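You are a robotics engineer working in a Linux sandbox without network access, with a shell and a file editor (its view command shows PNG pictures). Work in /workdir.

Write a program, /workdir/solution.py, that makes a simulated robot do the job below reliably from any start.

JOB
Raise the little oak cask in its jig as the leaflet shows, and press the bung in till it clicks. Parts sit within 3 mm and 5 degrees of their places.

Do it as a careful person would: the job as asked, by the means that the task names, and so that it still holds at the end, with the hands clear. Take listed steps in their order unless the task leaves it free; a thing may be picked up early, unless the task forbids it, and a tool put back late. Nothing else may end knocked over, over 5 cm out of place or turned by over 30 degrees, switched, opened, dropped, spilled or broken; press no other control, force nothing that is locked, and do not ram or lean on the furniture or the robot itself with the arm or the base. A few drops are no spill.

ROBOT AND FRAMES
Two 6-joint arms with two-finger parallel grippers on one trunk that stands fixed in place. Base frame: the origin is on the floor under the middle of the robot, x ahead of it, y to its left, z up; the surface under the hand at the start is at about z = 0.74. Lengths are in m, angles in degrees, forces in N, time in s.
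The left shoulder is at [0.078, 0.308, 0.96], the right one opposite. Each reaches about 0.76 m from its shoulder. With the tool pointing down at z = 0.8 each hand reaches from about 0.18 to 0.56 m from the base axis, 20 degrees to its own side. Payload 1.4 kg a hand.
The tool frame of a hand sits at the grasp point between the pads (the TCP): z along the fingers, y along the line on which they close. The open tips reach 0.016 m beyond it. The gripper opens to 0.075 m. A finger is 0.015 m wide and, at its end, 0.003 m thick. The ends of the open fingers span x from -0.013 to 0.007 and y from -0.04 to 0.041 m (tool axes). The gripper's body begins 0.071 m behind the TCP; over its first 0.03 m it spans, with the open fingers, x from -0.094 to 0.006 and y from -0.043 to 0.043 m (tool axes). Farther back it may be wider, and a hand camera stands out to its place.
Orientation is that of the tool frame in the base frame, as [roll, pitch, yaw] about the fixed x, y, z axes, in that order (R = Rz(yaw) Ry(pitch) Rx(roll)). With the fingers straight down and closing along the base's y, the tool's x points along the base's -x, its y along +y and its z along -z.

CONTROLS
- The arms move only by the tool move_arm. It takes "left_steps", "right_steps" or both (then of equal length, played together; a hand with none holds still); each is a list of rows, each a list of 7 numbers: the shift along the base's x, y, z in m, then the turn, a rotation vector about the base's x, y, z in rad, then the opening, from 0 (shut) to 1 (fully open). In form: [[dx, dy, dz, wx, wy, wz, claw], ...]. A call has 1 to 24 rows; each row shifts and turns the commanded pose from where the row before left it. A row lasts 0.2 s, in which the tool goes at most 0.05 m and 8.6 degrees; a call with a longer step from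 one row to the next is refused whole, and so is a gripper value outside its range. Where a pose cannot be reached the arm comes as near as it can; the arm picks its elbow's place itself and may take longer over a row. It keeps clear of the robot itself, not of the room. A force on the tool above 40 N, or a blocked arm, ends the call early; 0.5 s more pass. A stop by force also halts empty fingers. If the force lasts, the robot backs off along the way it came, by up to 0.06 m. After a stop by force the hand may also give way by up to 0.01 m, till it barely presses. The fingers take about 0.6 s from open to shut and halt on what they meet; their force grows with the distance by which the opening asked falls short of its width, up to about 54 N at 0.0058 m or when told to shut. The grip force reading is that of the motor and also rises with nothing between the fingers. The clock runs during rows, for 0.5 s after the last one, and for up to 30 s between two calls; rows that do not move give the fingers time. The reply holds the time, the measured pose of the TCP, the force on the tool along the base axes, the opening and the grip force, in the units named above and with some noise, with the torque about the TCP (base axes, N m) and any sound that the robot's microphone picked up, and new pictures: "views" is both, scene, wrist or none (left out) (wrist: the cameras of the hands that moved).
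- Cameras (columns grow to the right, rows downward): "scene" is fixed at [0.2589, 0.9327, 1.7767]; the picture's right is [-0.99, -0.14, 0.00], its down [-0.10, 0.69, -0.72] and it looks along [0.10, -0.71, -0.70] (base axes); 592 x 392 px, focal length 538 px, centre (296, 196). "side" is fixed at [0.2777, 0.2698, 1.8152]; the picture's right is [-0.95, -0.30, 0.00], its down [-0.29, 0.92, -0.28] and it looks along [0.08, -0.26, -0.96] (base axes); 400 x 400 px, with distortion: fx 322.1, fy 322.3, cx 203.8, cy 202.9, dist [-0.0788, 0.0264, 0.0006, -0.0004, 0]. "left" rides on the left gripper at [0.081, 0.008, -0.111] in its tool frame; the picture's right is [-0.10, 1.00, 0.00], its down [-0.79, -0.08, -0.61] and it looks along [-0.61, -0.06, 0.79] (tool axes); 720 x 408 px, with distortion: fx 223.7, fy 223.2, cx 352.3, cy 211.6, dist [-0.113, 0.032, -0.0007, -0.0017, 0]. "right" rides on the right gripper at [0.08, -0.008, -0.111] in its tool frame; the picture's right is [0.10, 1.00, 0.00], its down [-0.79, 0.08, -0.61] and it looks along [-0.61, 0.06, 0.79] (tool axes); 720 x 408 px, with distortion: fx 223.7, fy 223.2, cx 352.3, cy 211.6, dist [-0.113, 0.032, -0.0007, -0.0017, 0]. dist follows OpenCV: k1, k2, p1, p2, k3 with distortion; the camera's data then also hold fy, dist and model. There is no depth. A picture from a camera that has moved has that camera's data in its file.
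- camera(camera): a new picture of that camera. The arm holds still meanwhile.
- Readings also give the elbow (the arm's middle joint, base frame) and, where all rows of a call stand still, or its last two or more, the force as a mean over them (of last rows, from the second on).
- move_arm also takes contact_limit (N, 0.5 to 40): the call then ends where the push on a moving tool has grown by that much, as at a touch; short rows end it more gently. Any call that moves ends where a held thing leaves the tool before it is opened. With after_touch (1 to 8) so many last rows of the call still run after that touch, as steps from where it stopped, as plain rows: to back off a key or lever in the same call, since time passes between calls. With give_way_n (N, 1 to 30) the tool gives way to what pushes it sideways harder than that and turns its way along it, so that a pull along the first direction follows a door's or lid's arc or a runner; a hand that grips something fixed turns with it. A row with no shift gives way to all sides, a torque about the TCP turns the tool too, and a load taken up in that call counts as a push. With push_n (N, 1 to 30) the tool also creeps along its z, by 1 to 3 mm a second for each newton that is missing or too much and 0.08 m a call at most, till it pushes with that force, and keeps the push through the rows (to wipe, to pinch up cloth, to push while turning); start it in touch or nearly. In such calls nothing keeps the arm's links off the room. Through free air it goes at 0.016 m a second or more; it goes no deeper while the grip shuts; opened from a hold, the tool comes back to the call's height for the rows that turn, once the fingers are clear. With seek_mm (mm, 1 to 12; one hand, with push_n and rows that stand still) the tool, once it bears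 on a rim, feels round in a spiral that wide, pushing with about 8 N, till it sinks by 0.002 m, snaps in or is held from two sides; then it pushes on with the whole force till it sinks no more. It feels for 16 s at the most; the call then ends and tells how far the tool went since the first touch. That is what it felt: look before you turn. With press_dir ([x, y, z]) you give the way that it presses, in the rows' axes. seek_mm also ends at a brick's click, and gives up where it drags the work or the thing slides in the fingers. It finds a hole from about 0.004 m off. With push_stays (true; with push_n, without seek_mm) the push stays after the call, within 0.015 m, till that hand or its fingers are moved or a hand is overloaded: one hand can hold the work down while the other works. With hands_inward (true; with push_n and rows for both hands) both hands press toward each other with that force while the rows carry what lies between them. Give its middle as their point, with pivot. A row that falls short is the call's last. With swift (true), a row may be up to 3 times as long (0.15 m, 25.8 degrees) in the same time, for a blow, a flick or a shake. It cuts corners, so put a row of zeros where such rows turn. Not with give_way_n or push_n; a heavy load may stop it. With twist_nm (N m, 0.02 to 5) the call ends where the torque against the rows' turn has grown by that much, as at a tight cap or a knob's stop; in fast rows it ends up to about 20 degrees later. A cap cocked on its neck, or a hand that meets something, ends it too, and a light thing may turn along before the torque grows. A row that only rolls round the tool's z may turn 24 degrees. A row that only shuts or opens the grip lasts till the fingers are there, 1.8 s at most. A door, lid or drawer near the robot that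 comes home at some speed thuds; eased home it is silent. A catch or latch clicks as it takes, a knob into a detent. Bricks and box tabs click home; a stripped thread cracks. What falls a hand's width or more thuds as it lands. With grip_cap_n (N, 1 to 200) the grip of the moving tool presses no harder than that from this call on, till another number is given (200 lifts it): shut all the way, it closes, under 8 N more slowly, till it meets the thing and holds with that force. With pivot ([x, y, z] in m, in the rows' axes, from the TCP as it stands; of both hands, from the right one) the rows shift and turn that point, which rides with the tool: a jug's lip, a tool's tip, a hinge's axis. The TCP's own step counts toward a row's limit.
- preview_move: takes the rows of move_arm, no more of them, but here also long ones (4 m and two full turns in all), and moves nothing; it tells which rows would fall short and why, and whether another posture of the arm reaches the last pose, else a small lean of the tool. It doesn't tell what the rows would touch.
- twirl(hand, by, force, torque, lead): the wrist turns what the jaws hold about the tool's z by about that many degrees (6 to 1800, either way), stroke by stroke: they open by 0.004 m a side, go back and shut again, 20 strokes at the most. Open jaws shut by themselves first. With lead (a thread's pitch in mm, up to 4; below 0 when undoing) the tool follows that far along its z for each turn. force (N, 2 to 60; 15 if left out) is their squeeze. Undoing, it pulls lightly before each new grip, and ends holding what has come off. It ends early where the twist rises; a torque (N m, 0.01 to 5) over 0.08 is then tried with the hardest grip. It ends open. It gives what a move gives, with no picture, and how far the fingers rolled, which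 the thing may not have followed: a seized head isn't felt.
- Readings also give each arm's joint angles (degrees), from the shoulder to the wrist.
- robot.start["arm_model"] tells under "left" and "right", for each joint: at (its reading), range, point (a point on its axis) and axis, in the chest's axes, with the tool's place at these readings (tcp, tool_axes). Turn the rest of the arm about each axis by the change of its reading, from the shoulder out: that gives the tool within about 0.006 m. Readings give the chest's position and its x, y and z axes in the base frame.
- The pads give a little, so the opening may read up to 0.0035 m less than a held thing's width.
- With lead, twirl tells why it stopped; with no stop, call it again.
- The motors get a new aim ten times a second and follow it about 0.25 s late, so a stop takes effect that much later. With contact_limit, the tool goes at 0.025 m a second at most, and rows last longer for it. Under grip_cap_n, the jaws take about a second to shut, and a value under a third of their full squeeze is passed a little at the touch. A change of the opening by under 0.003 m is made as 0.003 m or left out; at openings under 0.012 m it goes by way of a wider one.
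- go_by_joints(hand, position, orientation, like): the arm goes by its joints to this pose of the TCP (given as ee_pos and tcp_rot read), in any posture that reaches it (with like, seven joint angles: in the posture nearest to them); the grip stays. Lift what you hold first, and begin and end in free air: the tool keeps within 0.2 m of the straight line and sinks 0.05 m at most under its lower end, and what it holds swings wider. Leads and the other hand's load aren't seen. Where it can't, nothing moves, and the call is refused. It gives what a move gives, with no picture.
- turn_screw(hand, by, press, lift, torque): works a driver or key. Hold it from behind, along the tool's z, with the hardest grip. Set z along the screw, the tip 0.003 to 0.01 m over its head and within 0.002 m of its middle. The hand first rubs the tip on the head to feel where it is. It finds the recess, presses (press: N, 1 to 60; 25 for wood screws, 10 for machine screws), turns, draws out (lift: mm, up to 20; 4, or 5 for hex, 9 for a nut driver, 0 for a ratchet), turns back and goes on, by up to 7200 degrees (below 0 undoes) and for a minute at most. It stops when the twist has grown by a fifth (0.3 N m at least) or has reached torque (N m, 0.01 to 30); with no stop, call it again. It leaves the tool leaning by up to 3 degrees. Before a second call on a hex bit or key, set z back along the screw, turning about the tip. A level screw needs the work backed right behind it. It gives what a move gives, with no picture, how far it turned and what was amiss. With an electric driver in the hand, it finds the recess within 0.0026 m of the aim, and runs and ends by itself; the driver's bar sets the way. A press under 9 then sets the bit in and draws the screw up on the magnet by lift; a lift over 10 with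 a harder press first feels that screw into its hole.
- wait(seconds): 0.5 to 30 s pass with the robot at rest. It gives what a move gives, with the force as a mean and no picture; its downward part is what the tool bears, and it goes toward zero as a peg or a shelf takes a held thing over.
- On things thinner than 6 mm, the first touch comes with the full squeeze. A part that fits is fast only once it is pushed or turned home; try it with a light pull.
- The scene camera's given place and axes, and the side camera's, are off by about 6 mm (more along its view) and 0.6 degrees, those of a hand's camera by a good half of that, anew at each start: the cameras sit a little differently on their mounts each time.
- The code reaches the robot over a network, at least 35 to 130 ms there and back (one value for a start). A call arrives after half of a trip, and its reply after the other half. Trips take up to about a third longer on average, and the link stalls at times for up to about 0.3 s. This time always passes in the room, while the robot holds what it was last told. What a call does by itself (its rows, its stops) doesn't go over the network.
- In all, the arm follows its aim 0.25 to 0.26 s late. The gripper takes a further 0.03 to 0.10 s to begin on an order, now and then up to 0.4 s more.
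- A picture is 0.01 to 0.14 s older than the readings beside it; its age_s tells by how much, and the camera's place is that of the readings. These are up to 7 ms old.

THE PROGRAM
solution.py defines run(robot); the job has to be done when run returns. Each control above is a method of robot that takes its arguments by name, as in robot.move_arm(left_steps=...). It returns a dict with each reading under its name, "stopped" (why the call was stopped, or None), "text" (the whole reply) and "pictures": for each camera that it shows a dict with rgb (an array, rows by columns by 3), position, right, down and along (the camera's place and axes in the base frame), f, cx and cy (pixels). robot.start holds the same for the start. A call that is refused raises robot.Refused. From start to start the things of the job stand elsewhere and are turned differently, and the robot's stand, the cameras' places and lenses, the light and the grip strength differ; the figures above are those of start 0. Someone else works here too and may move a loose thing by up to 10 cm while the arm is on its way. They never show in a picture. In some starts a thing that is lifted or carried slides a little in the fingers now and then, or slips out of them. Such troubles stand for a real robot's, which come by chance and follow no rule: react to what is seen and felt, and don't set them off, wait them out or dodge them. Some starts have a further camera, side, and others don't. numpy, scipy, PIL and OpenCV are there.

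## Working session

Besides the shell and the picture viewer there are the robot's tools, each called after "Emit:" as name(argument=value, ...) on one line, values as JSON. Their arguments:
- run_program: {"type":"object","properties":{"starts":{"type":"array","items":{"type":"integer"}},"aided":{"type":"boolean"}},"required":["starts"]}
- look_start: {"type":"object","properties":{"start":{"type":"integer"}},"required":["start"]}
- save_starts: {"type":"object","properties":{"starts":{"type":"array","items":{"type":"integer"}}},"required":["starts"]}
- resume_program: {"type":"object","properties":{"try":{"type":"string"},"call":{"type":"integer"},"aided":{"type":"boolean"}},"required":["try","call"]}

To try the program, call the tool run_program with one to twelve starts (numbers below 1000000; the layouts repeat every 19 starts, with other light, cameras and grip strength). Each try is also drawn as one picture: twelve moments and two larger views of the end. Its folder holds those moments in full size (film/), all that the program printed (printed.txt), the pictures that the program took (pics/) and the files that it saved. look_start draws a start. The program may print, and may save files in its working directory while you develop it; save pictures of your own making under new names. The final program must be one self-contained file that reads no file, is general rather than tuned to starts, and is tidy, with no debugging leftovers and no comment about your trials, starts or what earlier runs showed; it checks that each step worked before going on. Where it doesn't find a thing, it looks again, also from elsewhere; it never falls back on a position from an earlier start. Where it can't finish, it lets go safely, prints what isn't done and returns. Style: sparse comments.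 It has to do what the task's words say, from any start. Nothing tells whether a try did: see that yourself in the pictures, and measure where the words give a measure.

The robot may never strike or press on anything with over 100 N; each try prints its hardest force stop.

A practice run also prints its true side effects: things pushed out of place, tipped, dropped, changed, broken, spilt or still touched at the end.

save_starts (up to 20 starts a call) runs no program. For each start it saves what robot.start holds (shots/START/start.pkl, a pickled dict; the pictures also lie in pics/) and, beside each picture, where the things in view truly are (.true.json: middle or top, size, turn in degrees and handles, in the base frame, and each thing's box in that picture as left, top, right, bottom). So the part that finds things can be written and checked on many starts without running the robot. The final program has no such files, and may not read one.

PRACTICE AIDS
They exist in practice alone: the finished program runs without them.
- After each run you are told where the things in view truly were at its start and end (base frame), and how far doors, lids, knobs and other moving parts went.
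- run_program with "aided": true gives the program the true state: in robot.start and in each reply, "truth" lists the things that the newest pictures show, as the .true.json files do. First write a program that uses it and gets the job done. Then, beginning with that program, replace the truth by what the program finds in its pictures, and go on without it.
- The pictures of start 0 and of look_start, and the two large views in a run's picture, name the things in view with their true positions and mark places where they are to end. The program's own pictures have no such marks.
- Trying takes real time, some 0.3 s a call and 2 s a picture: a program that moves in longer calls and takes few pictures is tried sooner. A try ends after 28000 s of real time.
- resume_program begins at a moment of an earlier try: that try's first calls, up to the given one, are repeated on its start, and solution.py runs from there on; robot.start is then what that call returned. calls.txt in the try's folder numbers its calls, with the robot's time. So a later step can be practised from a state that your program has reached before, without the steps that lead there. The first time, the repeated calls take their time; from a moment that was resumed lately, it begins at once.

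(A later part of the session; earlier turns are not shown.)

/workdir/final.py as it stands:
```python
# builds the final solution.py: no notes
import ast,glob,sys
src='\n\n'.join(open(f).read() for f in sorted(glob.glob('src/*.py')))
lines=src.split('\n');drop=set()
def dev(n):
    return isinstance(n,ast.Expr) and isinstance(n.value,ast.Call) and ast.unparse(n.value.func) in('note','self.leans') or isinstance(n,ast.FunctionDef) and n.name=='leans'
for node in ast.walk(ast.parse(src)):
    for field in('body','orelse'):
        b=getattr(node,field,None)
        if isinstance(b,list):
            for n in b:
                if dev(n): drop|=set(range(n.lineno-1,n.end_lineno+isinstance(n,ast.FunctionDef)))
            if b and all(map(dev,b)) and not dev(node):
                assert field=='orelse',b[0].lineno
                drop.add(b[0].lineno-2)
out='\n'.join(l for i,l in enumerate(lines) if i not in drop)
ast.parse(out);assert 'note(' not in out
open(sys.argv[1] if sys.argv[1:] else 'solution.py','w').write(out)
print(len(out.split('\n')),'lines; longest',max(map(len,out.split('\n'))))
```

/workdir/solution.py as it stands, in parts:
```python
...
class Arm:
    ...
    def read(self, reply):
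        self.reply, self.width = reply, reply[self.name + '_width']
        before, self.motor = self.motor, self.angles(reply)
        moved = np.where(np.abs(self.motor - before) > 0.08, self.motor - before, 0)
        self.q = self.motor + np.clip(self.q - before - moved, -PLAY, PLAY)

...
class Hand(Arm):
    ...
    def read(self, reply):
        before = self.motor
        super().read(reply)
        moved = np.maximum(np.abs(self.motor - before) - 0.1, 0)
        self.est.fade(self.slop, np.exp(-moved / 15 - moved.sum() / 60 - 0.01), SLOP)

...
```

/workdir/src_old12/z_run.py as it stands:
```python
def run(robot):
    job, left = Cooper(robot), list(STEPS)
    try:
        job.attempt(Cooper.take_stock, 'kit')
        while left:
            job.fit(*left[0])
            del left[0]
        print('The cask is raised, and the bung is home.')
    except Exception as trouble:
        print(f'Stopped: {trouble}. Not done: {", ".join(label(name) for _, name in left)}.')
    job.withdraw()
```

```bash
cd /workdir; cat exp/bung.py exp/weak.py exp/devrun.py
```

```text
# practice only: head in the jig, bung in the head
SEATS['head']=0;STAIRS['head']=[(48,[2,2,5],1),(17,[1,1,3],2)]
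STEPS=[STEPS[0],(Cooper.lay,'head'),(Cooper.stop,'bung')]
# practice only: the first hard presses are made to fail, and the bung is left leaning ahead
_press=Cooper.press;WEAK=[0]
def press(self,hand,posture,forces):
    weak=False
    if len(forces)>4:
        WEAK[0]+=1;mode=int(abs(hand.robot.start['left_ee_pos'][0])*1e4)%3
        weak=WEAK[0]<=FAILS and mode==2;note('erect',np.array([mode,WEAK[0]]),0.,0.)
        if weak: forces=(6,8,10)
    _press(self,hand,posture,forces)
    if weak and mode==2 or weak and AHEAD:
        b=hand.held;yaw=pose(R=turn('z',bearing(inv(self.seat('bung'))@b.T)))
        self.watch(hand);hand.through(pose(b.T[:3,3]+(0,0,.001))@pose(R=(self.seat('bung')@yaw)[:3,:3]@turn('x',-4))@inv(b.local))
Cooper.press=press;FAILS=1;AHEAD=1
import pickle,time,sys,types,traceback,os
np.set_printoptions(precision=1,suppress=True,linewidth=250)
LOG=[];NOTE=[];SHOTS=[];BASE=[0]
RESUME=None;UNTIL=99
def note(*a):
    NOTE.append((BASE[0]+len(LOG),)+a);open('notes.txt','a').write(' '.join([str(BASE[0]+len(LOG))]+['%.4g'%v if isinstance(v,float) else str(v) for v in a])+'\n')
def logged(robot):
    def wrap_(f):
        def g(**k):
            r=f(**k);LOG.append((k,{a:b for a,b in r.items() if a not in('pictures','text') }));return r
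        return g
    robot.move_arm=wrap_(robot.move_arm)
_update=Bench.update
def update(self,hand,picture,things,rough=False):
    _update(self,hand,picture,things,rough)
    SHOTS.append((BASE[0]+len(LOG),hand.name,hand.camera(),hand.tool(),hand.width,[(t.kind,t.T,t.seen,t.shown,t.held) for t in self.things+[t for t in things if t not in self.things]]))
Bench.update=update
_tap=Arm.tap;TAPS=[]
def tap(self,change):
    q,m=self.q,self.motor;_tap(self,change);TAPS.append((BASE[0]+len(LOG),self.name,q,change,self.q-q,self.motor-m))
Arm.tap=tap
_regain=Bench.regain
def regain(self,hand,picture,thing,sigma,guess=None):
    _regain(self,hand,picture,thing,sigma,guess)
    SHOTS.append((BASE[0]+len(LOG),hand.name,hand.camera(),hand.tool(),hand.width,[(t.kind,t.T,t.seen,t.shown,t.held) for t in self.things]))
Bench.regain=regain
class Un(pickle.Unpickler):
    def find_class(s,m,n): return globals()[n] if n in globals() and m.split('.')[0] not in('numpy','builtins','scipy') else super().find_class(m,n)
    def persistent_load(s,k): return s.robot if k=='robot' else s.robot.start if k=='reply' else MESH[k]
def save(job,robot,name):
    if not hasattr(sys.modules.get(__name__),'Cooper'): sys.modules[__name__]=types.SimpleNamespace(**globals())
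    class P(pickle.Pickler):
        def persistent_id(s,o):
            if o is robot: return 'robot'
            if o is job.left.reply or o is job.right.reply: return 'reply'
            if isinstance(o,Mesh): return next((k for k,m in MESH.items() if m is o),None)
    P(open(name,'wb')).dump((BASE[0]+len(LOG),job))
def run(robot):
    logged(robot);first=0
    if RESUME:
        u=Un(open(f'/workdir/runs/{RESUME[0]}/state{RESUME[1]}.pkl','rb'));u.robot=robot;BASE[0],job=u.load();first=RESUME[1]
    else: job=Cooper(robot)
    try:
        for k,(f,a) in enumerate([(job.attempt,s) for s in STEPS]):
            if first<=k<UNTIL:
                save(job,robot,f'state{k}.pkl');note('STEP',k,a[1:2],round(time.process_time()));f(*a)
            elif k==UNTIL: save(job,robot,f'state{k}.pkl');note('STEP',k)
    except Exception as e:
        save(job,robot,'state99.pkl');note('FAIL',repr(e),[(f.name,f.lineno) for f in traceback.extract_tb(e.__traceback__)][1:]);print(k,repr(e))
    finally:
        if UNTIL==99: job.withdraw()
        pickle.dump((SHOTS,LOG,NOTE),open('log.pkl','wb'));pickle.dump(TAPS,open('taps.pkl','wb'))
```

```bash
cd /workdir && cat src/l_job.py src/z_run.py
```

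```text
AROUND = spins(*range(0, 360, 10))
TIPPED = [np.eye(4)] + [spin @ pose((0.006, 0, 0), turn('y', 16)) @ inv(spin) for spin in AROUND[::6]]
ORDER = [20, 60, 340, 300, 260, 100, 220, 140, 180]
# Height of each part's seat above the jig's floor, in mm.
SEATS = {'foot hoop': 0, 'bottom': -4, 'waist hoop': 36, 'chest hoop': 90, 'top hoop': 124, 'head': 132}
# Radius and height of the rim on which a part may be pressed, and how far above its seat it may hang.
RIMS = {'foot hoop': (53, 16, 12), 'bottom': (0, 34, 6), 'waist hoop': (58, 14, 10), 'chest hoop': (58, 14, 50),
        'top hoop': (53.5, 16, 16), 'head': (16, 29, 8), 'bung': (0, 28, 6)}
STAIRS = {'foot hoop': [(48, [2, 2, 5], 1), (17, [1, 1, 3], 2)], 'bottom': [(14, [1.5, 1.5, 3], 1)],
          'waist hoop': [(15, [1, 1, 3], 2)]}
FLAT_PLAY, STAVE_PLAY = spread([0.9, 0.9, 0.1], [0.1, 0.1, 1.5]), spread([1, 1, 0.1], [1, 1, 2])
BUNG_PLAY, BUNG_PADS, BUNG_LEAN = spread(1, [6, 6, 1]), np.array([0, 0, 0.022]), 2


def pinch(radius, height, depth, leeway=2, reserve=0):
    options = box((90, -90), range(10, 51, 5))
    return Hold([grasp((radius * MM, 0, height * MM), side, lean, depth * MM) for side, lean in options],
                0.1 * ((options[:, 1] - 25) / 20) ** 2, 20, 1.2, 54, leeway, reserve)


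def across(top, depth, opening, width, force, leans, sides=(90, -90), best=25, spare=20):
    options = box(sides, leans)
    return Hold([grasp(np.array(top) * MM, side, lean, depth * MM) for side, lean in options],
                0.1 * ((options[:, 1] - best) / spare) ** 2, opening, width, force)


def lying(alongs, height, depth, opening, width):
    options = box(alongs, range(-30, 41, 10))
    return Hold([grasp(np.array([0, along, height]) * MM, 90, lean, depth * MM) for along, lean in options],
                0.1 * (options[:, 1] / 30) ** 2, opening, width, 25, 1)


STAVE = across((-0.6, 0, 140), 13, 28, 8.7, 35, range(20, 55, 3))
PARTS = {
    'foot hoop': ('small hoop', pinch(53, 16, 11)),
    'bottom': ('bottom', across((0, 0, 34), 11, 75, 63, 30, range(10, 51, 5), (0, 180))),
    'waist hoop': ('large hoop', pinch(58, 14, 9.5)),
    'chest hoop': ('large hoop', pinch(58, 14, 6, 1, 3)),
    'top hoop': ('small hoop', pinch(53, 16, 6, 1, 3)),
    'head': ('head', across((0, 0, 29), 11, 60, 39.3, 30, range(15, 46, 5))),
    'bung': ('bung', across((0, 0, 28), 12, 44, 26.4, 15, range(28, 35, 2), [90], 28, 1.5)),
}
EASY_HOLDS = {'bung': across((0, 0, 28), 10, 36, 26.4, 15, range(5, 51, 5)),
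              'bung on its side': lying([0], 19, 12, 40, 26.4),
              'stave on its back': lying((-35, 30, 40), 12, 10.5, 52, 38),
              'stave on its face': lying((-35, -10, 10, 30, 40), 16, 12, 52, 38.5)}


def label(name):
    return f'stave at {name} degrees' if name in ORDER else name


def about(point_mm, R):
    return pose(np.array(point_mm) * MM, R) @ pose(-np.array(point_mm) * MM)


def alike(kind):
    """The motions after which a thing of that kind looks the same."""
    if kind in FALLEN:
        whole, lie = FALLEN[kind]
        return spins(0) + [lie @ about((0, 0, 70), turn('x', 180)) @ inv(lie)] * (whole == 'stave')
    return {'bottom': spins(0, 180), 'stave': spins(0)}.get(kind, AROUND)


def perched(thing):
    return thing.T[2, 3] > TABLE_Z + 0.004


def ways_out(thing):
    """Ways to lift a thing. A stave jams if its top is pulled aside before it has risen; the pads may be askew."""
    if thing.kind != 'stave':
        up, over_posts = footing(thing)[2, :3], perched(thing) * (TABLE_Z + 0.072 - thing.T[2, 3])
        return Ways([[pose(up * h) @ T for h in (0, 0.018, max(0.045, over_posts))] for T in alike(thing.kind)])
    back, tilts = -np.sign(thing.T[0, 0]), {(-1.5, -1, 0): 0, (-1.2, 1, 6): 0.2}
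    options = list(product(tilts, (0, 3, 6, 9)))
    return Ways([[pose((0, 0, h * MM), turn('y', back * tilt)) @ about((0, 0, pivot), turn('y', back * askew))
                  for h, pivot, tilt in zip((0, 22, 55), (134, 180, 134), row)] for row, askew in options],
                [tilts[row] + (askew / 7) ** 2 for row, askew in options])


def in_ring(out, along, up, roll=0, tilt=0):
    """A stave's pose against its slot, in mm and degrees."""
    swing = pose((-RING, 0, 0), turn('z', np.degrees(along * MM / RING)))
    return swing @ pose((RING + out * MM, 0, up * MM), turn('xy', (-roll, tilt)))


def neighbours(azimuth):
    """Whether the slots on either side are filled before this one."""
    return [(azimuth + step) % 360 in ORDER[:ORDER.index(azimuth)] for step in (-40, 40)]


def slot_ways(azimuth):
    """Ways into a slot of the ring, keeping away from the neighbours that stand by then."""
    right, left = neighbours(azimuth)
    if right and left:
        low = [in_ring(out, 0, up, 0, tilt) for out, up, tilt in ((0, 5, 0.3), (1, 24, 1.3), (3, 58, 4))]
        return Ways([low + [in_ring(13, 0, 84, 0, tilt)] for tilt in (6, 10)], [0, 0.03])
    away = right - left
    sides = sorted({0, away}) if away else [-1, 0, 1]
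    rolls = sorted({(s * a + 0.4 * away, s * b) for s in sides for a, b in ((0, 0), (0, 7), (2, 10), (4, 14), (6, 16))})
    poses, drawback = [], []
    for (roll, high_roll), (tilt, high_tilt) in product(rolls, [(0, 0), (0, 6), (-1.5, -4)] + [(-3, -9)] * (not away)):
        roll -= away * 0.36 * tilt
        poses.append([in_ring(0, 0, 5, roll, tilt), in_ring(-1, 3 * away, 24, roll + 0.15 * (high_roll - roll), tilt),
                      in_ring(-2, 9 * away, 62, high_roll, high_tilt)])
        drawback.append((roll / 6) ** 2 + (tilt / 4) ** 2 + (abs(high_roll) + abs(high_tilt)) / 150)
    return Ways(poses, drawback)


class Cooper(Handler):
    def __init__(self, robot):
        super().__init__(robot)
        self.fitted = {}

    @property
    def ring(self):
        return {azimuth: self.fitted[azimuth] for azimuth in ORDER if azimuth in self.fitted}

    @property
    def jig(self):
        return self.all('jig')[0]

    def spare(self, kind):
        return [thing for thing in self.all(kind) if not thing.carrier]

    def seat(self, name):
        """Where a part belongs; a stave's name is its bearing in the ring."""
        if name in ORDER:
            return self.jig.T @ pose(polar(RING, name), turn('z', name))
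        if name == 'bung':
            return self.fitted['head'].T @ pose((0, 0, 0.015))
        return self.jig.T @ pose((0, 0, SEATS[name] * MM))

    def fetch(self, things, hold, seat, ways_in, bias=lambda thing: 0):
        """Chooses a thing, a hand and a grip that suit both the taking and the placing, and takes the thing up."""
        plans = []
        for hand in self.left, self.right:
            if hand.held:
                self.park(hand.mate)
                return hand
        for hand in self.left, self.right:
            placing = self.effort(hand, seat, ways_in, hold.grips, hold.opening, self.obstacles())[0] + hold.drawback
            grips = hold.grips[np.isfinite(placing)]
            for thing in things if len(grips) else []:
                ways = ways_out(thing)
                taking, best = self.effort(hand, footing(thing), ways, grips, hold.opening, self.obstacles(thing))
                cost = taking + placing[np.isfinite(placing)] + bias(thing)
                plans.append((cost.min(), hand, thing, ways.poses[best[cost.argmin()]], grips[cost.argmin()]))
        cost, hand, thing, way, grip = min(plans, key=lambda plan: plan[0], default=[np.inf] * 5)
        if cost == np.inf:
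            raise Awkward('no way to take a part to its place')
        note('plan', cost, hand.name, thing.kind, thing.T[:2, 3] * 1000, 'lean', np.degrees(np.arccos(-grip[2, 2])), offset(np.eye(4), way[0])[3:])
        self.park(hand.mate)
        self.take(hand, thing, way, grip, hold)
        return hand

    def bring(self, hand, seat, ways):
        """Carries the held thing to the mouth of the best way into its seat, and returns that way."""
        thing, hold, way = hand.held, hand.hold, None
        for _ in range(3):
            cost, best = self.effort(hand, seat(), ways, inv(thing.local)[None], hold.opening, self.obstacles())
            if way is not None and cost > 0.7 * self.effort(
                    hand, seat(), Ways([way]), inv(thing.local)[None], hold.opening, self.obstacles())[0] - 0.3:
                break
            way = ways.poses[best[0]]
            note('way', cost, *[offset(np.eye(4), T)[3:] for T in way], hand.solve(seat() @ way @ inv(thing.local))[:, 2])
            self.travel(hand, seat() @ way[-1] @ inv(thing.local))
            self.check(hand)
        return way

    def set_down(self, hand, ways, drop=2):
        """Sets the held thing down by the best of some ways, which are given in the room's frame."""
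        thing = hand.held
        if self.effort(hand, np.eye(4), ways, inv(thing.local)[None], hand.hold.opening, self.obstacles())[0] == np.inf:
            raise Awkward('no way to set a part down')
        way = self.bring(hand, lambda: np.eye(4), ways)
        self.lower(hand, lambda T: T, [(T, tolerance, 2) for T, tolerance in zip(way[::-1], (2, 1.2, 1.5))])
        self.release(hand, spread(2, 2))
        hand.rise(0.045)
        thing.put(raised(way[0], -drop * MM), spread([2, 2, 1], [1, 1, 3]))

    def shift(self, thing, hold):
        """Moves a thing to a free place on the table, where it is easier to take."""
        spots = box([0.38, 0.41], np.arange(-0.42, 0.33, 0.04), [TABLE_Z])
        room = clearance([Solid(thing.mesh.dots)], pose(spots), self.obstacles(thing), 0.03, 0)
        spots = spots[room > room.max() - 0.005]
        spots = spots[np.argsort(norm(spots - thing.T[:3, 3], axis=1))[:6]]
        ways = level_ways([a @ b @ c for a, b, c in product(pose(spots), spins(0, 180), alike(thing.kind))], 2, 20, 45)
        hand = self.fetch([thing], hold, np.eye(4), ways)
        self.set_down(hand, ways)
        self.watch(hand, thing)
        raise Setback('a part had to be moved to where it is easier to take')

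    def free_slots(self):
        slots = [t.T @ spin @ slot for t in self.things for slot in SLOTS.get(t.kind, []) for spin in spins(0, 180)]
        return [slot for slot in slots if all(norm((t.T - slot)[:2, 3]) > 0.045 for t in self.all('stave'))]

    def stand_up(self, thing):
        """Stands a fallen stave in a rack, or a fallen bung in its hole."""
        (kind, lie), hold = FALLEN[thing.kind], EASY_HOLDS[thing.kind]
        if kind == 'stave':
            drop, stairs, seats = 18, [(1, 0, 18), (1.7, 0, 31), (2.5, 0, 55)], self.free_slots()
        else:
            drop, stairs = 3, [(0, 0, 9), (0, 0, 18), (0, 0, 32)]
            seats = self.seat('bung') @ AROUND
        ways = Ways([seat @ pose(np.array(stairs) * MM) @ inv(lie) for seat in seats])
        try:
            hand = self.fetch([thing], hold, np.eye(4), ways)
            self.set_down(hand, ways, drop)
        except Awkward:
            self.shift(thing, hold)
        thing.kind, thing.mesh = kind, MESH[kind]
        thing.put(thing.T @ lie, spread([1.5, 2, 1], [2, 2, 3]))
        self.view(hand, apply(thing.T, thing.mesh.dots.mean(0)), 0.22, 50)
        self.watch(hand, thing)
        note('stood up', thing.seen, thing.T[:3, 3] * 1000)

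    def carry(self, name, lowest, highest, lean=np.eye(4)):
        """Takes a round part and holds it above its seat. Returns the hand and the turn that the part is to have."""
        kind, hold = PARTS[name]
        ways = level_ways(alike(kind) @ lean, lowest, (lowest + highest) / 2, highest)
        if not (self.spare(kind) or self.left.held or self.right.held):
            self.survey([kind])
        things = [thing for thing in self.spare(kind) if perched(thing)] or self.spare(kind)
        try:
            hand = self.fetch(things, hold, self.seat(name), ways,
                              lambda thing: name in ('foot hoop', 'waist hoop') and thing.T[1, 3] < 0)
        except Awkward:
            self.shift(things[0], EASY_HOLDS.get(kind, hold))
        return hand, pose(R=self.bring(hand, lambda: self.seat(name), ways)[0, :3, :3])

    def let_go(self, hand, name, seat, play, rise, things=()):
        """Lets the held part fall into its seat and looks at it there."""
        thing = self.fitted[name] = hand.held
        self.release(hand, play)
        thing.seat(seat, play, self.jig)
        hand.rise(rise)
        self.watch(hand, thing, *things)
        note('let go', thing.kind, thing.seen, thing.shown, offset(seat, thing.T))

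    def lay(self, name):
        """Lays a hoop or the bottom in the jig."""
        stairs = STAIRS[name] + [(3, [0.6, 0.6, 2.5], 2)]
        hand, yaw = self.carry(name, 2, stairs[0][0] + 20)
        self.lower(hand, lambda up: self.seat(name) @ raised(yaw, up * MM), stairs)
        self.let_go(hand, name, self.seat(name) @ yaw, FLAT_PLAY, 0.035 + stairs[0][0] * MM / 2)

    def sits(self, name):
        thing, seat = self.fitted[name], self.seat(name)
        miss = offset(seat, thing.T)
        return thing.seen > 0.45 and norm(miss[:2]) < 3 and abs(miss[2]) < 1.6 and slant(seat, thing.T) < 2

    def skew(self):
        """By how many degrees the bottom's rib is turned against the jig."""
        return wrap(2 * bearing(inv(self.jig.T) @ self.fitted['bottom'].T)) / 2

    def prospects(self, azimuth):
        """For each spare stave, how hard the later slots are to fill with the others."""
        staves, later = self.spare('stave'), ORDER[ORDER.index(azimuth) + 1:]
        cost, points = np.full((len(later), len(staves)), 3.0), crust([self.jig])
        for hand in self.left, self.right:
            taking = [self.effort(hand, footing(t), ways_out(t), STAVE.grips, 0.02, points)[0] for t in staves]
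            for row, slot in zip(cost, later):
                placing = self.effort(hand, self.seat(slot), slot_ways(slot), STAVE.grips, 0.02, points)[0]
                row[:] = np.minimum(row, (placing + taking).min(1))
        others = (np.delete(cost, k, 1) for k in range(len(staves)))
        return {t: rest[linear_sum_assignment(rest)].sum() for t, rest in zip(staves, others)}

    def stand(self, azimuth):
        """Takes a stave from a rack and stands it in the groove between the foot hoop and the bottom."""
        def seat():
            return self.seat(azimuth)

        def groove():
            hoop, bottom = (offset(seat(), t.T)[0] + RING / MM for t in floor)
            along = 0.5 - wrap(azimuth) / 220
            if len(beside) == 2:
                shifts = [offset(self.seat(a), self.ring[a].T @ pose((0, 0, 0.05)))[1] for a in beside]
                along = np.clip(np.mean(shifts), -2, 2)
            return seat() @ in_ring(min((hoop + bottom) / 2 + 0.2, hoop + 0.5), along, 0)

        floor = [self.fitted[name] for name in ('foot hoop', 'bottom')]
        beside = [a for a in self.ring if abs(wrap(a - azimuth)) == 40]
        near = floor + [self.fitted[name] for name in ['waist hoop'] + beside]
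        ways, away = slot_ways(azimuth), -np.diff(np.array(neighbours(azimuth), int))[0]
< truncated lines 286-320 >
...0.018, 0, 0.126)), range(-90, 91, 15), [stave])
                free = clearance(finger_solids(0), hand.T, apply(stave.T, stave.mesh.dots))[0]
                hand.through(pose(polar(free - 0.13 * np.radians(miss[4]) + 0.002, azimuth)) @ hand.T, step=0.004)
            elif miss[2] > 2.5:
                hand = self.touch(lambda: apply(stave.T, (0, 0, STAVE_HEIGHT)), range(-90, 91, 15), [stave])
                hand.through(raised(hand.T, -0.012 - miss[2] * MM))
            else:
                stave.seat(stave.T, STAVE_PLAY, self.jig)
                return
            hand.rise(0.04)
        raise Failed('a stave does not stand in its place')

    def girth(self, height, radius):
        """Points on the outside of the staves at that height, in the jig's frame."""
        arc = np.array([polar(radius, a) + (0, 0, height) for a in (-13, 13)]) * MM - (RING, 0, 0)
        return np.vstack([apply(inv(self.jig.T) @ self.ring[a].T, arc) for a in sorted(self.ring)]) * (1, 1, 0)

    def crown(self, height=140, radius=51):
        """The smallest circle round the staves at that height: a level pose on their tops, and its radius."""
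        middles = box(np.arange(-4, 4.1, 0.1), np.arange(-4, 4.1, 0.1), [0]) * MM
        radii = cdist(middles, self.girth(height, radius)) / MM
        best = np.exp((radii - radius) / 0.7).sum(1).argmin()
        return self.jig.T @ pose(middles[best] + (0, 0, STAVE_HEIGHT)), radii[best].max()

    def leans(self, tag):
        note('leans', tag, norm(self.girth(140, 51), axis=1).reshape(-1, 2).mean(1) / MM - 51, offset(self.jig.T, self.crown()[0])[:2],
             self.crown()[1], self.crown(124, 53.4)[1], np.array([self.ring[a].seen for a in sorted(self.ring)]))

    def hoop(self, name):
        """Slips a hoop over the staves' tops, its far side first, and lets it fall onto its ledge."""
        def goal(stair):
            out, up, tilt = stair
            return self.crown()[0] @ yaw @ pose((out * MM, 0, up * MM)) @ about((55, 0, 0), turn('y', -tilt))

        staves = list(self.ring.values())
        hand, yaw = self.carry(name, 137 - SEATS[name], 165 - SEATS[name])
        for _ in range(2):
            self.watch(hand, *staves)
        self.leans('before')
        if name == 'chest hoop':
            self.lower(hand, goal, [((0, 5, 0), [1, 1, 2.5], 2), ((0, -5, 0), [1, 1, 1.5], 2)], staves)
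            self.leans('around')
            for _ in range(5):
                if self.crown(124, 53.4)[1] < 55.8:
                    break
                points = self.girth(140, 51).reshape(-1, 2, 3).mean(1)
                worst = points[norm(points, axis=1).argmax()]
                aside = self.jig.T @ pose(-worst / norm(worst) * 0.0055 + (0, 0, STAVE_HEIGHT - 0.005)) @ yaw
                self.lower(hand, lambda _: aside, [(0, [1, 1, 1.5], 1)], staves)
                self.leans('pushed')
            self.lower(hand, goal, [((0.8, -6, 0), [0.8, 0.8, 1.5], 2)], staves)
        else:
            self.lower(hand, goal, [((-1.5, 9, 3), [0.8, 0.7, 2], 2), ((-1.5, 2.5, 3), [0.8, 0.6, 1.3], 2),
                                    ((1.5, 2, 3), [0.8, 0.6, 1.3], 2), ((0.8, -4, 1.5), [0.8, 0.8, 1.5], 2),
                                    ((0.3, -7, 0.5), [1, 1, 1.5], 1)], staves)
        self.leans('last')
        self.let_go(hand, name, self.seat(name) @ yaw, FLAT_PLAY, 0.03, staves)

    def examine(self, thing, name):
        """Looks at a part from farther off, and finds out how it lies if it is not in its seat."""
        seat = self.seat(name)
        hand = min(self.left, self.right, key=lambda h: norm((h.T - seat)[:3, 3]) + bool(h.held))
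        if norm((hand.mate.T - seat)[:2, 3]) < 0.2:
            self.park(hand.mate)
        at = seat[:3, 3] + (0, 0, 0.09 if name in ORDER else 0.02)
        for distance, elevation in (0.17, 45), (0.3, 65), (0.2, 55):
            self.view(hand, at, distance, elevation)
            picture = self.watch(hand, thing, *([self.fitted['head']] if name == 'bung' else self.ring.values()))
            for tipped in TIPPED if name in RIMS else []:
                if thing.seen < 0.65:
                    room = RIMS[name][2] / 2
                    hanging = self.seat(name) @ raised(tipped, room * MM) @ pose(R=turn('z', bearing(thing.local)))
                    self.regain(hand, picture, thing, spread([2, 2, 0.7 * room], [5, 5, 0]), hanging)
            if thing.seen > 0.65:
                break
        note('examined', name, thing.seen, thing.shown, offset(self.seat(name), thing.T)[:3], slant(seat, thing.T))

    def unseat(self, name):
        """Has a part taken up again and put in anew."""
        thing = self.fitted.pop(name)
        thing.put(thing.T, spread(0.5, 1), follows=thing.motion())
        raise Setback('it does not sit as it should')

    def bed(self, name):
        """Makes sure that a part sits. One that hangs a little is pressed at its highest point, stroking outwards."""
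        def spot():
            return thing.T[:3, 3] + thing.T[:3, 2] * height * MM + out * radius * MM

        thing, (radius, height, _) = self.fitted[name], RIMS[name]
        if thing.seen > 0.75 and self.sits(name):
            return
        for presses in range(4):
            self.examine(thing, name)
            if self.sits(name):
                thing.seat(thing.T, FLAT_PLAY, self.jig)
                return
            if thing.seen > 0.5 and (presses == 3 or name == 'bung' or slant(self.seat(name), thing.T) > 12):
                self.unseat(name)
            out = np.array([0, 0, 1]) - thing.T[:3, 2] * thing.T[2, 2]
            out /= norm(out)
            side = np.degrees(np.arctan2(out[1], out[0]))
            hand = self.touch(spot, side + np.array([-120, -90, -60, 60, 90, 120]), [thing])
            hand.through(raised(hand.T, -0.01), pose(polar(0.004 * ('hoop' in name), side)) @ raised(hand.T, -0.018))
            hand.rise(0.045)
        raise Failed(f'the {name} does not sit in its place')

    def close(self, name):
        """Lays the head in the cask's mouth."""
        hand, yaw = self.carry(name, 2, 32)
        self.lower(hand, lambda up: self.crown()[0] @ raised(yaw, (up - 8) * MM),
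                   [(13, [1, 1, 2.5], 2), (4, [1, 1, 2], 1)], [*self.ring.values(), self.fitted['top hoop']])
        self.let_go(hand, name, self.crown()[0] @ raised(yaw, -0.008), FLAT_PLAY, 0.03)

    def caught(self, thing):
        """Whether it is the bung and hangs in its hole; from there it would take the head along if it were lifted."""
        return thing.kind == 'bung' and norm((thing.T - self.seat('bung'))[:3, 3]) < 0.01

    def press(self, hand, posture, forces):
        """Presses the held bung down harder and harder till it clicks or the wrist gives way, and eases off again."""
        bung = hand.held
        with suppress(Halted):
            for force in forces:
                if not hand.clicked() and hand.motor[3] > posture[3] - 2.5:
                    hand.bear(posture, apply(bung.T, BUNG_PADS), force)
                    note('press', force, hand.reply[hand.name + '_ft_force'], hand.T[:3, 3] * 1000, hand.motor, hand.heard)
        with suppress(Halted):
            hand.bear(posture, apply(bung.T, BUNG_PADS), 0)

    def plug(self):
        """Feels the bung into its hole till it catches. Returns the hand, and the posture to press from."""
        def above(up):
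            return self.seat('bung') @ lean @ pose(np.array([aside, ahead, up]) * MM)

        hand, lean = self.carry('bung', 6, 32, pose(R=turn('x', BUNG_LEAN + 2)))
        head, hand.heard = self.fitted['head'], ''
        for aside, ahead in (0, 1.7), (0, 3.4), (0, 0), (1.8, 1.7), (-1.8, 1.7), (0, 5), (0, -1.7):
            self.lower(hand, above, [(22, [2, 2, 3], 1), (16, [1, 1, 2], 2)], [head])
            posture = hand.motor
            self.press(hand, posture, (2, 4, 6, 8))
            self.watch(hand, head)
            self.make_sure(hand)
            note('bung', offset(self.seat('bung') @ lean, hand.held.T), hand.held.seen, head.seen)
            if self.caught(hand.held):
                return hand, posture
            hand.through(above(22) @ inv(hand.held.local))
        raise Setback('the bung does not go in')

    def regrip(self, bung):
        """Takes the bung as it leans in its hole. If it leans too far, swings it up about its foot."""
        def seat(tilt=0):
            return self.seat('bung') @ ways.poses[best[k], 0] @ pose(R=turn('x', tilt))

        def lean():
            return -np.degrees(np.arcsin(seat()[:3, 1] @ bung.T[:3, 2]))

        def top():
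            return seat() @ pose((0, apply(inv(seat()) @ bung.T, BUNG_PADS)[1], 0)) @ hold.grips[k]

        hold, head = PARTS['bung'][1], self.fitted['head']
        ways = level_ways(AROUND @ pose(R=turn('x', BUNG_LEAN)), 6, 26)
        plans = [(hand, *self.effort(hand, self.seat('bung'), ways, hold.grips, hold.opening, self.obstacles(bung)))
                 for hand in (self.left, self.right)]
        hand, cost, best = min(plans, key=lambda plan: plan[1].min())
        k = (cost + hold.drawback).argmin()
        self.park(hand.mate)
        hand.opening, hand.heard = hold.opening, ''
        self.travel(hand, raised(top(), 0.02))
        self.watch(hand, bung, head)
        hand.through(top())
        self.settle(hand, top, within(seat(), [1, 1.5, 1.5], 2), [bung, head])
        note('regrip', hand.name, cost[k], offset(seat(), bung.T), bung.seen, offset(top(), hand.T), lean())
        self.shut(hand, bung, hold, hold.force)
        bung.put(seat(lean()), spread(1, 1), hand)
        self.check(hand)
        note('erect', offset(seat(), bung.T), bung.seen, head.seen, hand.width)
        for _ in range(2):
            if not -1.5 < lean() < 3.5:
                self.convey(hand, seat(1))
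                self.watch(hand, head)
                note('erect', offset(seat(), bung.T), bung.seen, head.seen, hand.width)
        return hand, hand.motor

    def centre(self, hand, head):
        """Draws the head back to the jig's axis by its bung, if the pressing has shifted it."""
        for _ in range(4):
            self.watch(hand, head)
            miss = (self.seat('head') - head.T)[:3, 3] * (1, 1, 0)
            note('centre', miss * 1000, head.seen, hand.held.seen, hand.width)
            if norm(miss) < 1.5 * MM or head.seen < 0.5:
                return
            hand.trim(pose(miss) @ hand.T, within(np.eye(4), [0.7, 0.7, 1.5], 2), tries=3)

    def stop(self, name):
        """Presses the bung home. It leans back a little meanwhile, which the wrist bears best."""
        head, caught = self.fitted['head'], [thing for thing in self.spare(name) if self.caught(thing)]
        hand, posture = self.regrip(caught[0]) if caught else self.plug()
        hand.fingers(0, grip_cap_n=46)
        self.press(hand, posture, range(6, 27, 2))
        if not hand.clicked():
            raise Setback('the bung has not clicked')
        with suppress(Halted):
            self.centre(hand, head)
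        seat = self.seat(name) @ pose(R=turn('z', bearing(inv(self.seat(name)) @ hand.held.T)))
        self.let_go(hand, name, seat, FLAT_PLAY, 0.03, [head])

    def landed(self, thing, name):
        """Whether a part that has left the fingers above its seat has fallen into it."""
        seat = self.seat(name)
        if thing.kind in FALLEN or norm((thing.T - seat)[:2, 3]) > 0.025:
            return False
        if name not in ORDER:
            seat = seat @ pose((0, 0, 0.006 * (name == 'bung')), turn('z', bearing(inv(seat) @ thing.T)))
        thing.seat(seat, STAVE_PLAY if name in ORDER else BUNG_PLAY if name == 'bung' else FLAT_PLAY, self.jig)
        self.examine(thing, name)
        if thing.seen > 0.5:
            self.fitted[name] = thing
        return thing.seen > 0.5

    def recover(self, name):
        """After a setback, lifts what a hand still holds, finds again what it has lost, and stands that up."""
        for hand in self.left, self.right:
            thing = hand.held
            if thing and self.holds(hand) and not self.caught(thing):
                hand.rise(0.03)
            elif thing:
                hand.fumbles += hand.hold.reserve > 0
                self.release(hand, spread(5, 5))
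                note('dropped', thing.kind, thing.T[:3, 3] * 1000, thing.home[:3, 3] * 1000)
                hand.rise(0.04)
                near = thing.T[:3, 3] - (0.05 * (thing.kind == 'stave'), 0, 0)
                if not self.landed(thing, name):
                    thing.put(thing.home, spread([3, 3, 0.2], [2, 3, 4]))
                    self.seek(hand, thing, near)
        if self.lost and self.missing([self.lost]):
            self.survey([self.lost])
        for thing in self.things:
            if thing.kind in FALLEN:
                self.stand_up(thing)

    def attempt(self, step, name):
        """Does a step and makes sure of its outcome, trying again after setbacks."""
        for tries in range(14):
            try:
                if tries:
                    self.recover(name)
                if name not in self.fitted:
                    step(self, name)
                if name in ORDER:
                    self.plumb(name, 0.6)
                elif name in RIMS:
                    self.bed(name)
                if name == 'bottom' and abs(self.skew()) > 2 + tries / 2:
                    self.unseat(name)
                return
            except (Halted, Setback) as trouble:
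                note('setback', str(trouble))
                print(f'Setback with the {label(name)}: {trouble}.')
        raise Failed('too many setbacks')

    def withdraw(self):
        """Puts back whatever is still held, and takes the hands clear."""
        for hand in self.left, self.right:
            with suppress(Failed, Halted, Setback):
                if hand.held and self.grips(hand) and not self.caught(hand.held):
                    self.set_down(hand, level_ways(hand.held.home @ alike(hand.held.kind), 2, 25, 55))
            if hand.held:
                self.release(hand, spread(5, 5))
            with suppress(Halted):
                if hand.T[2, 3] < 0.96:
                    hand.rise(0.03)
            with suppress(Halted):
                self.park(hand)

    def take_stock(self, _):
        self.survey([kind for kind in KIT if kind != 'bung'], thorough=True)


STEPS = [(Cooper.take_stock, 'survey'), *[(Cooper.lay, name) for name in STAIRS],
         *[(Cooper.stand, azimuth) for azimuth in ORDER],
         (Cooper.hoop, 'chest hoop'), (Cooper.hoop, 'top hoop'), (Cooper.close, 'head'), (Cooper.stop, 'bung')]
def run(robot):
    job, left = Cooper(robot), list(STEPS)
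    try:
        while left:
            job.attempt(*left[0])
            del left[0]
        print('The cask is raised, and the bung is home.')
    except Exception as trouble:
        print(f'Stopped: {trouble}. Not done: {", ".join(label(name) for _, name in left)}.')
    job.withdraw()
```

```bash
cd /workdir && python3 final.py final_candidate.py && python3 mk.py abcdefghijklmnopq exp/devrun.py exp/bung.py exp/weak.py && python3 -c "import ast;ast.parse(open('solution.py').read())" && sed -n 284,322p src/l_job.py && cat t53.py
```

```text
2058 lines; longest 120
        near = floor + [self.fitted[name] for name in ['waist hoop'] + beside]
        ways, away = slot_ways(azimuth), -np.diff(np.array(neighbours(azimuth), int))[0]
        for neighbour in beside:
            self.plumb(neighbour)
        prospects = {} if self.left.held or self.right.held else self.prospects(azimuth)
        hand = self.fetch(self.spare('stave'), STAVE, seat(), ways, prospects.get)
        thing = hand.held
        way = self.bring(hand, seat, ways)
        for T in way[:1:-1] if len(beside) == 2 else []:
            self.lower(hand, lambda _: groove() @ T, [(0, [2, 1.2, 4], 2)], near)
        self.convey(hand, groove() @ way[1])
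        sidestep = away * np.clip(0.8 + 0.5 * away * self.skew(), 0.4, 2.5)
        for stair in (21, [0.7, 1, 2.5], 3), (13, [1, 1.3, 2.5], 1), (6, [1.2, 1, 3], 1):
            self.lower(hand, lambda up: groove() @ in_ring(0, sidestep * (up > 10), up - 5) @ way[0], [stair], near)
            if any(self.slumps(a) for a in beside):
                raise Setback('a neighbour has been pushed in')
        note('floor', offset(seat(), groove())[:2], *[offset(self.jig.T, t.T)[:3] for t in floor], sidestep)
        miss = offset(seat(), thing.T)
        if miss[2] > (8.5 if slant(self.jig.T, floor[1].T) > 3 else 11.5) or norm(miss[:2]) > 5:
            raise Setback('the stave does not go into the groove')
        self.let_go(hand, azimuth, groove(), STAVE_PLAY, 0.022, near)

    def slumps(self, azimuth):
        return self.ring[azimuth].seen > 0.5 and offset(self.seat(azimuth), self.ring[azimuth].T)[4] < -4

    def plumb(self, azimuth, least_seen=0):
        """Makes sure that a stave stands. One that leans in is drawn back, one that hangs high is pressed down."""
        stave = self.ring[azimuth]
        if stave.seen >= least_seen and not self.slumps(azimuth) and abs(offset(self.seat(azimuth), stave.T)[2]) < 2.5:
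            return
        for _ in range(4):
            self.examine(stave, azimuth)
            miss = offset(self.seat(azimuth), stave.T)
            if stave.seen < 0.4:
                break
            if self.slumps(azimuth):
                hand = self.touch(lambda: apply(stave.T, (-0.018, 0, 0.126)), range(-90, 91, 15), [stave])
                free = clearance(finger_solids(0), hand.T, apply(stave.T, stave.mesh.dots))[0]
                hand.through(pose(polar(free - 0.13 * np.radians(miss[4]) + 0.002, azimuth)) @ hand.T, step=0.004)
from see import *
np.set_printoptions(precision=1,suppress=True,linewidth=220)
r=sys.argv[1];S,L,N=shots(r);n0=[n[0] for n in N if n[1]=='STEP' and n[2]==15][0];last=None;ev=[]
for n in sorted(S):
    if n>n0:
        t=true(L,n);g=lambda k:max([x['centre'] for x in t if k in x['name']],key=lambda c:c[2],default=None)
        cur=[g(k) for k in('small','head','bung')]
        if cur[:2]!=last and cur[1] and cur[1][2]>.89: ev.append((n,'   TRUE',cur))
        last=cur[:2]
for n in N:
    if n[0]>n0 and n[1] in('setback','let go','examined','regrip','erect','bung'): ev.append(n)
    if n[0]>n0 and n[1]=='press' and n[2]>=14: ev.append(n[:5]+n[6:])
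for e in sorted(ev,key=lambda e:e[0]): print(*['%.2f'%v if isinstance(v,float) else v for v in e])
```

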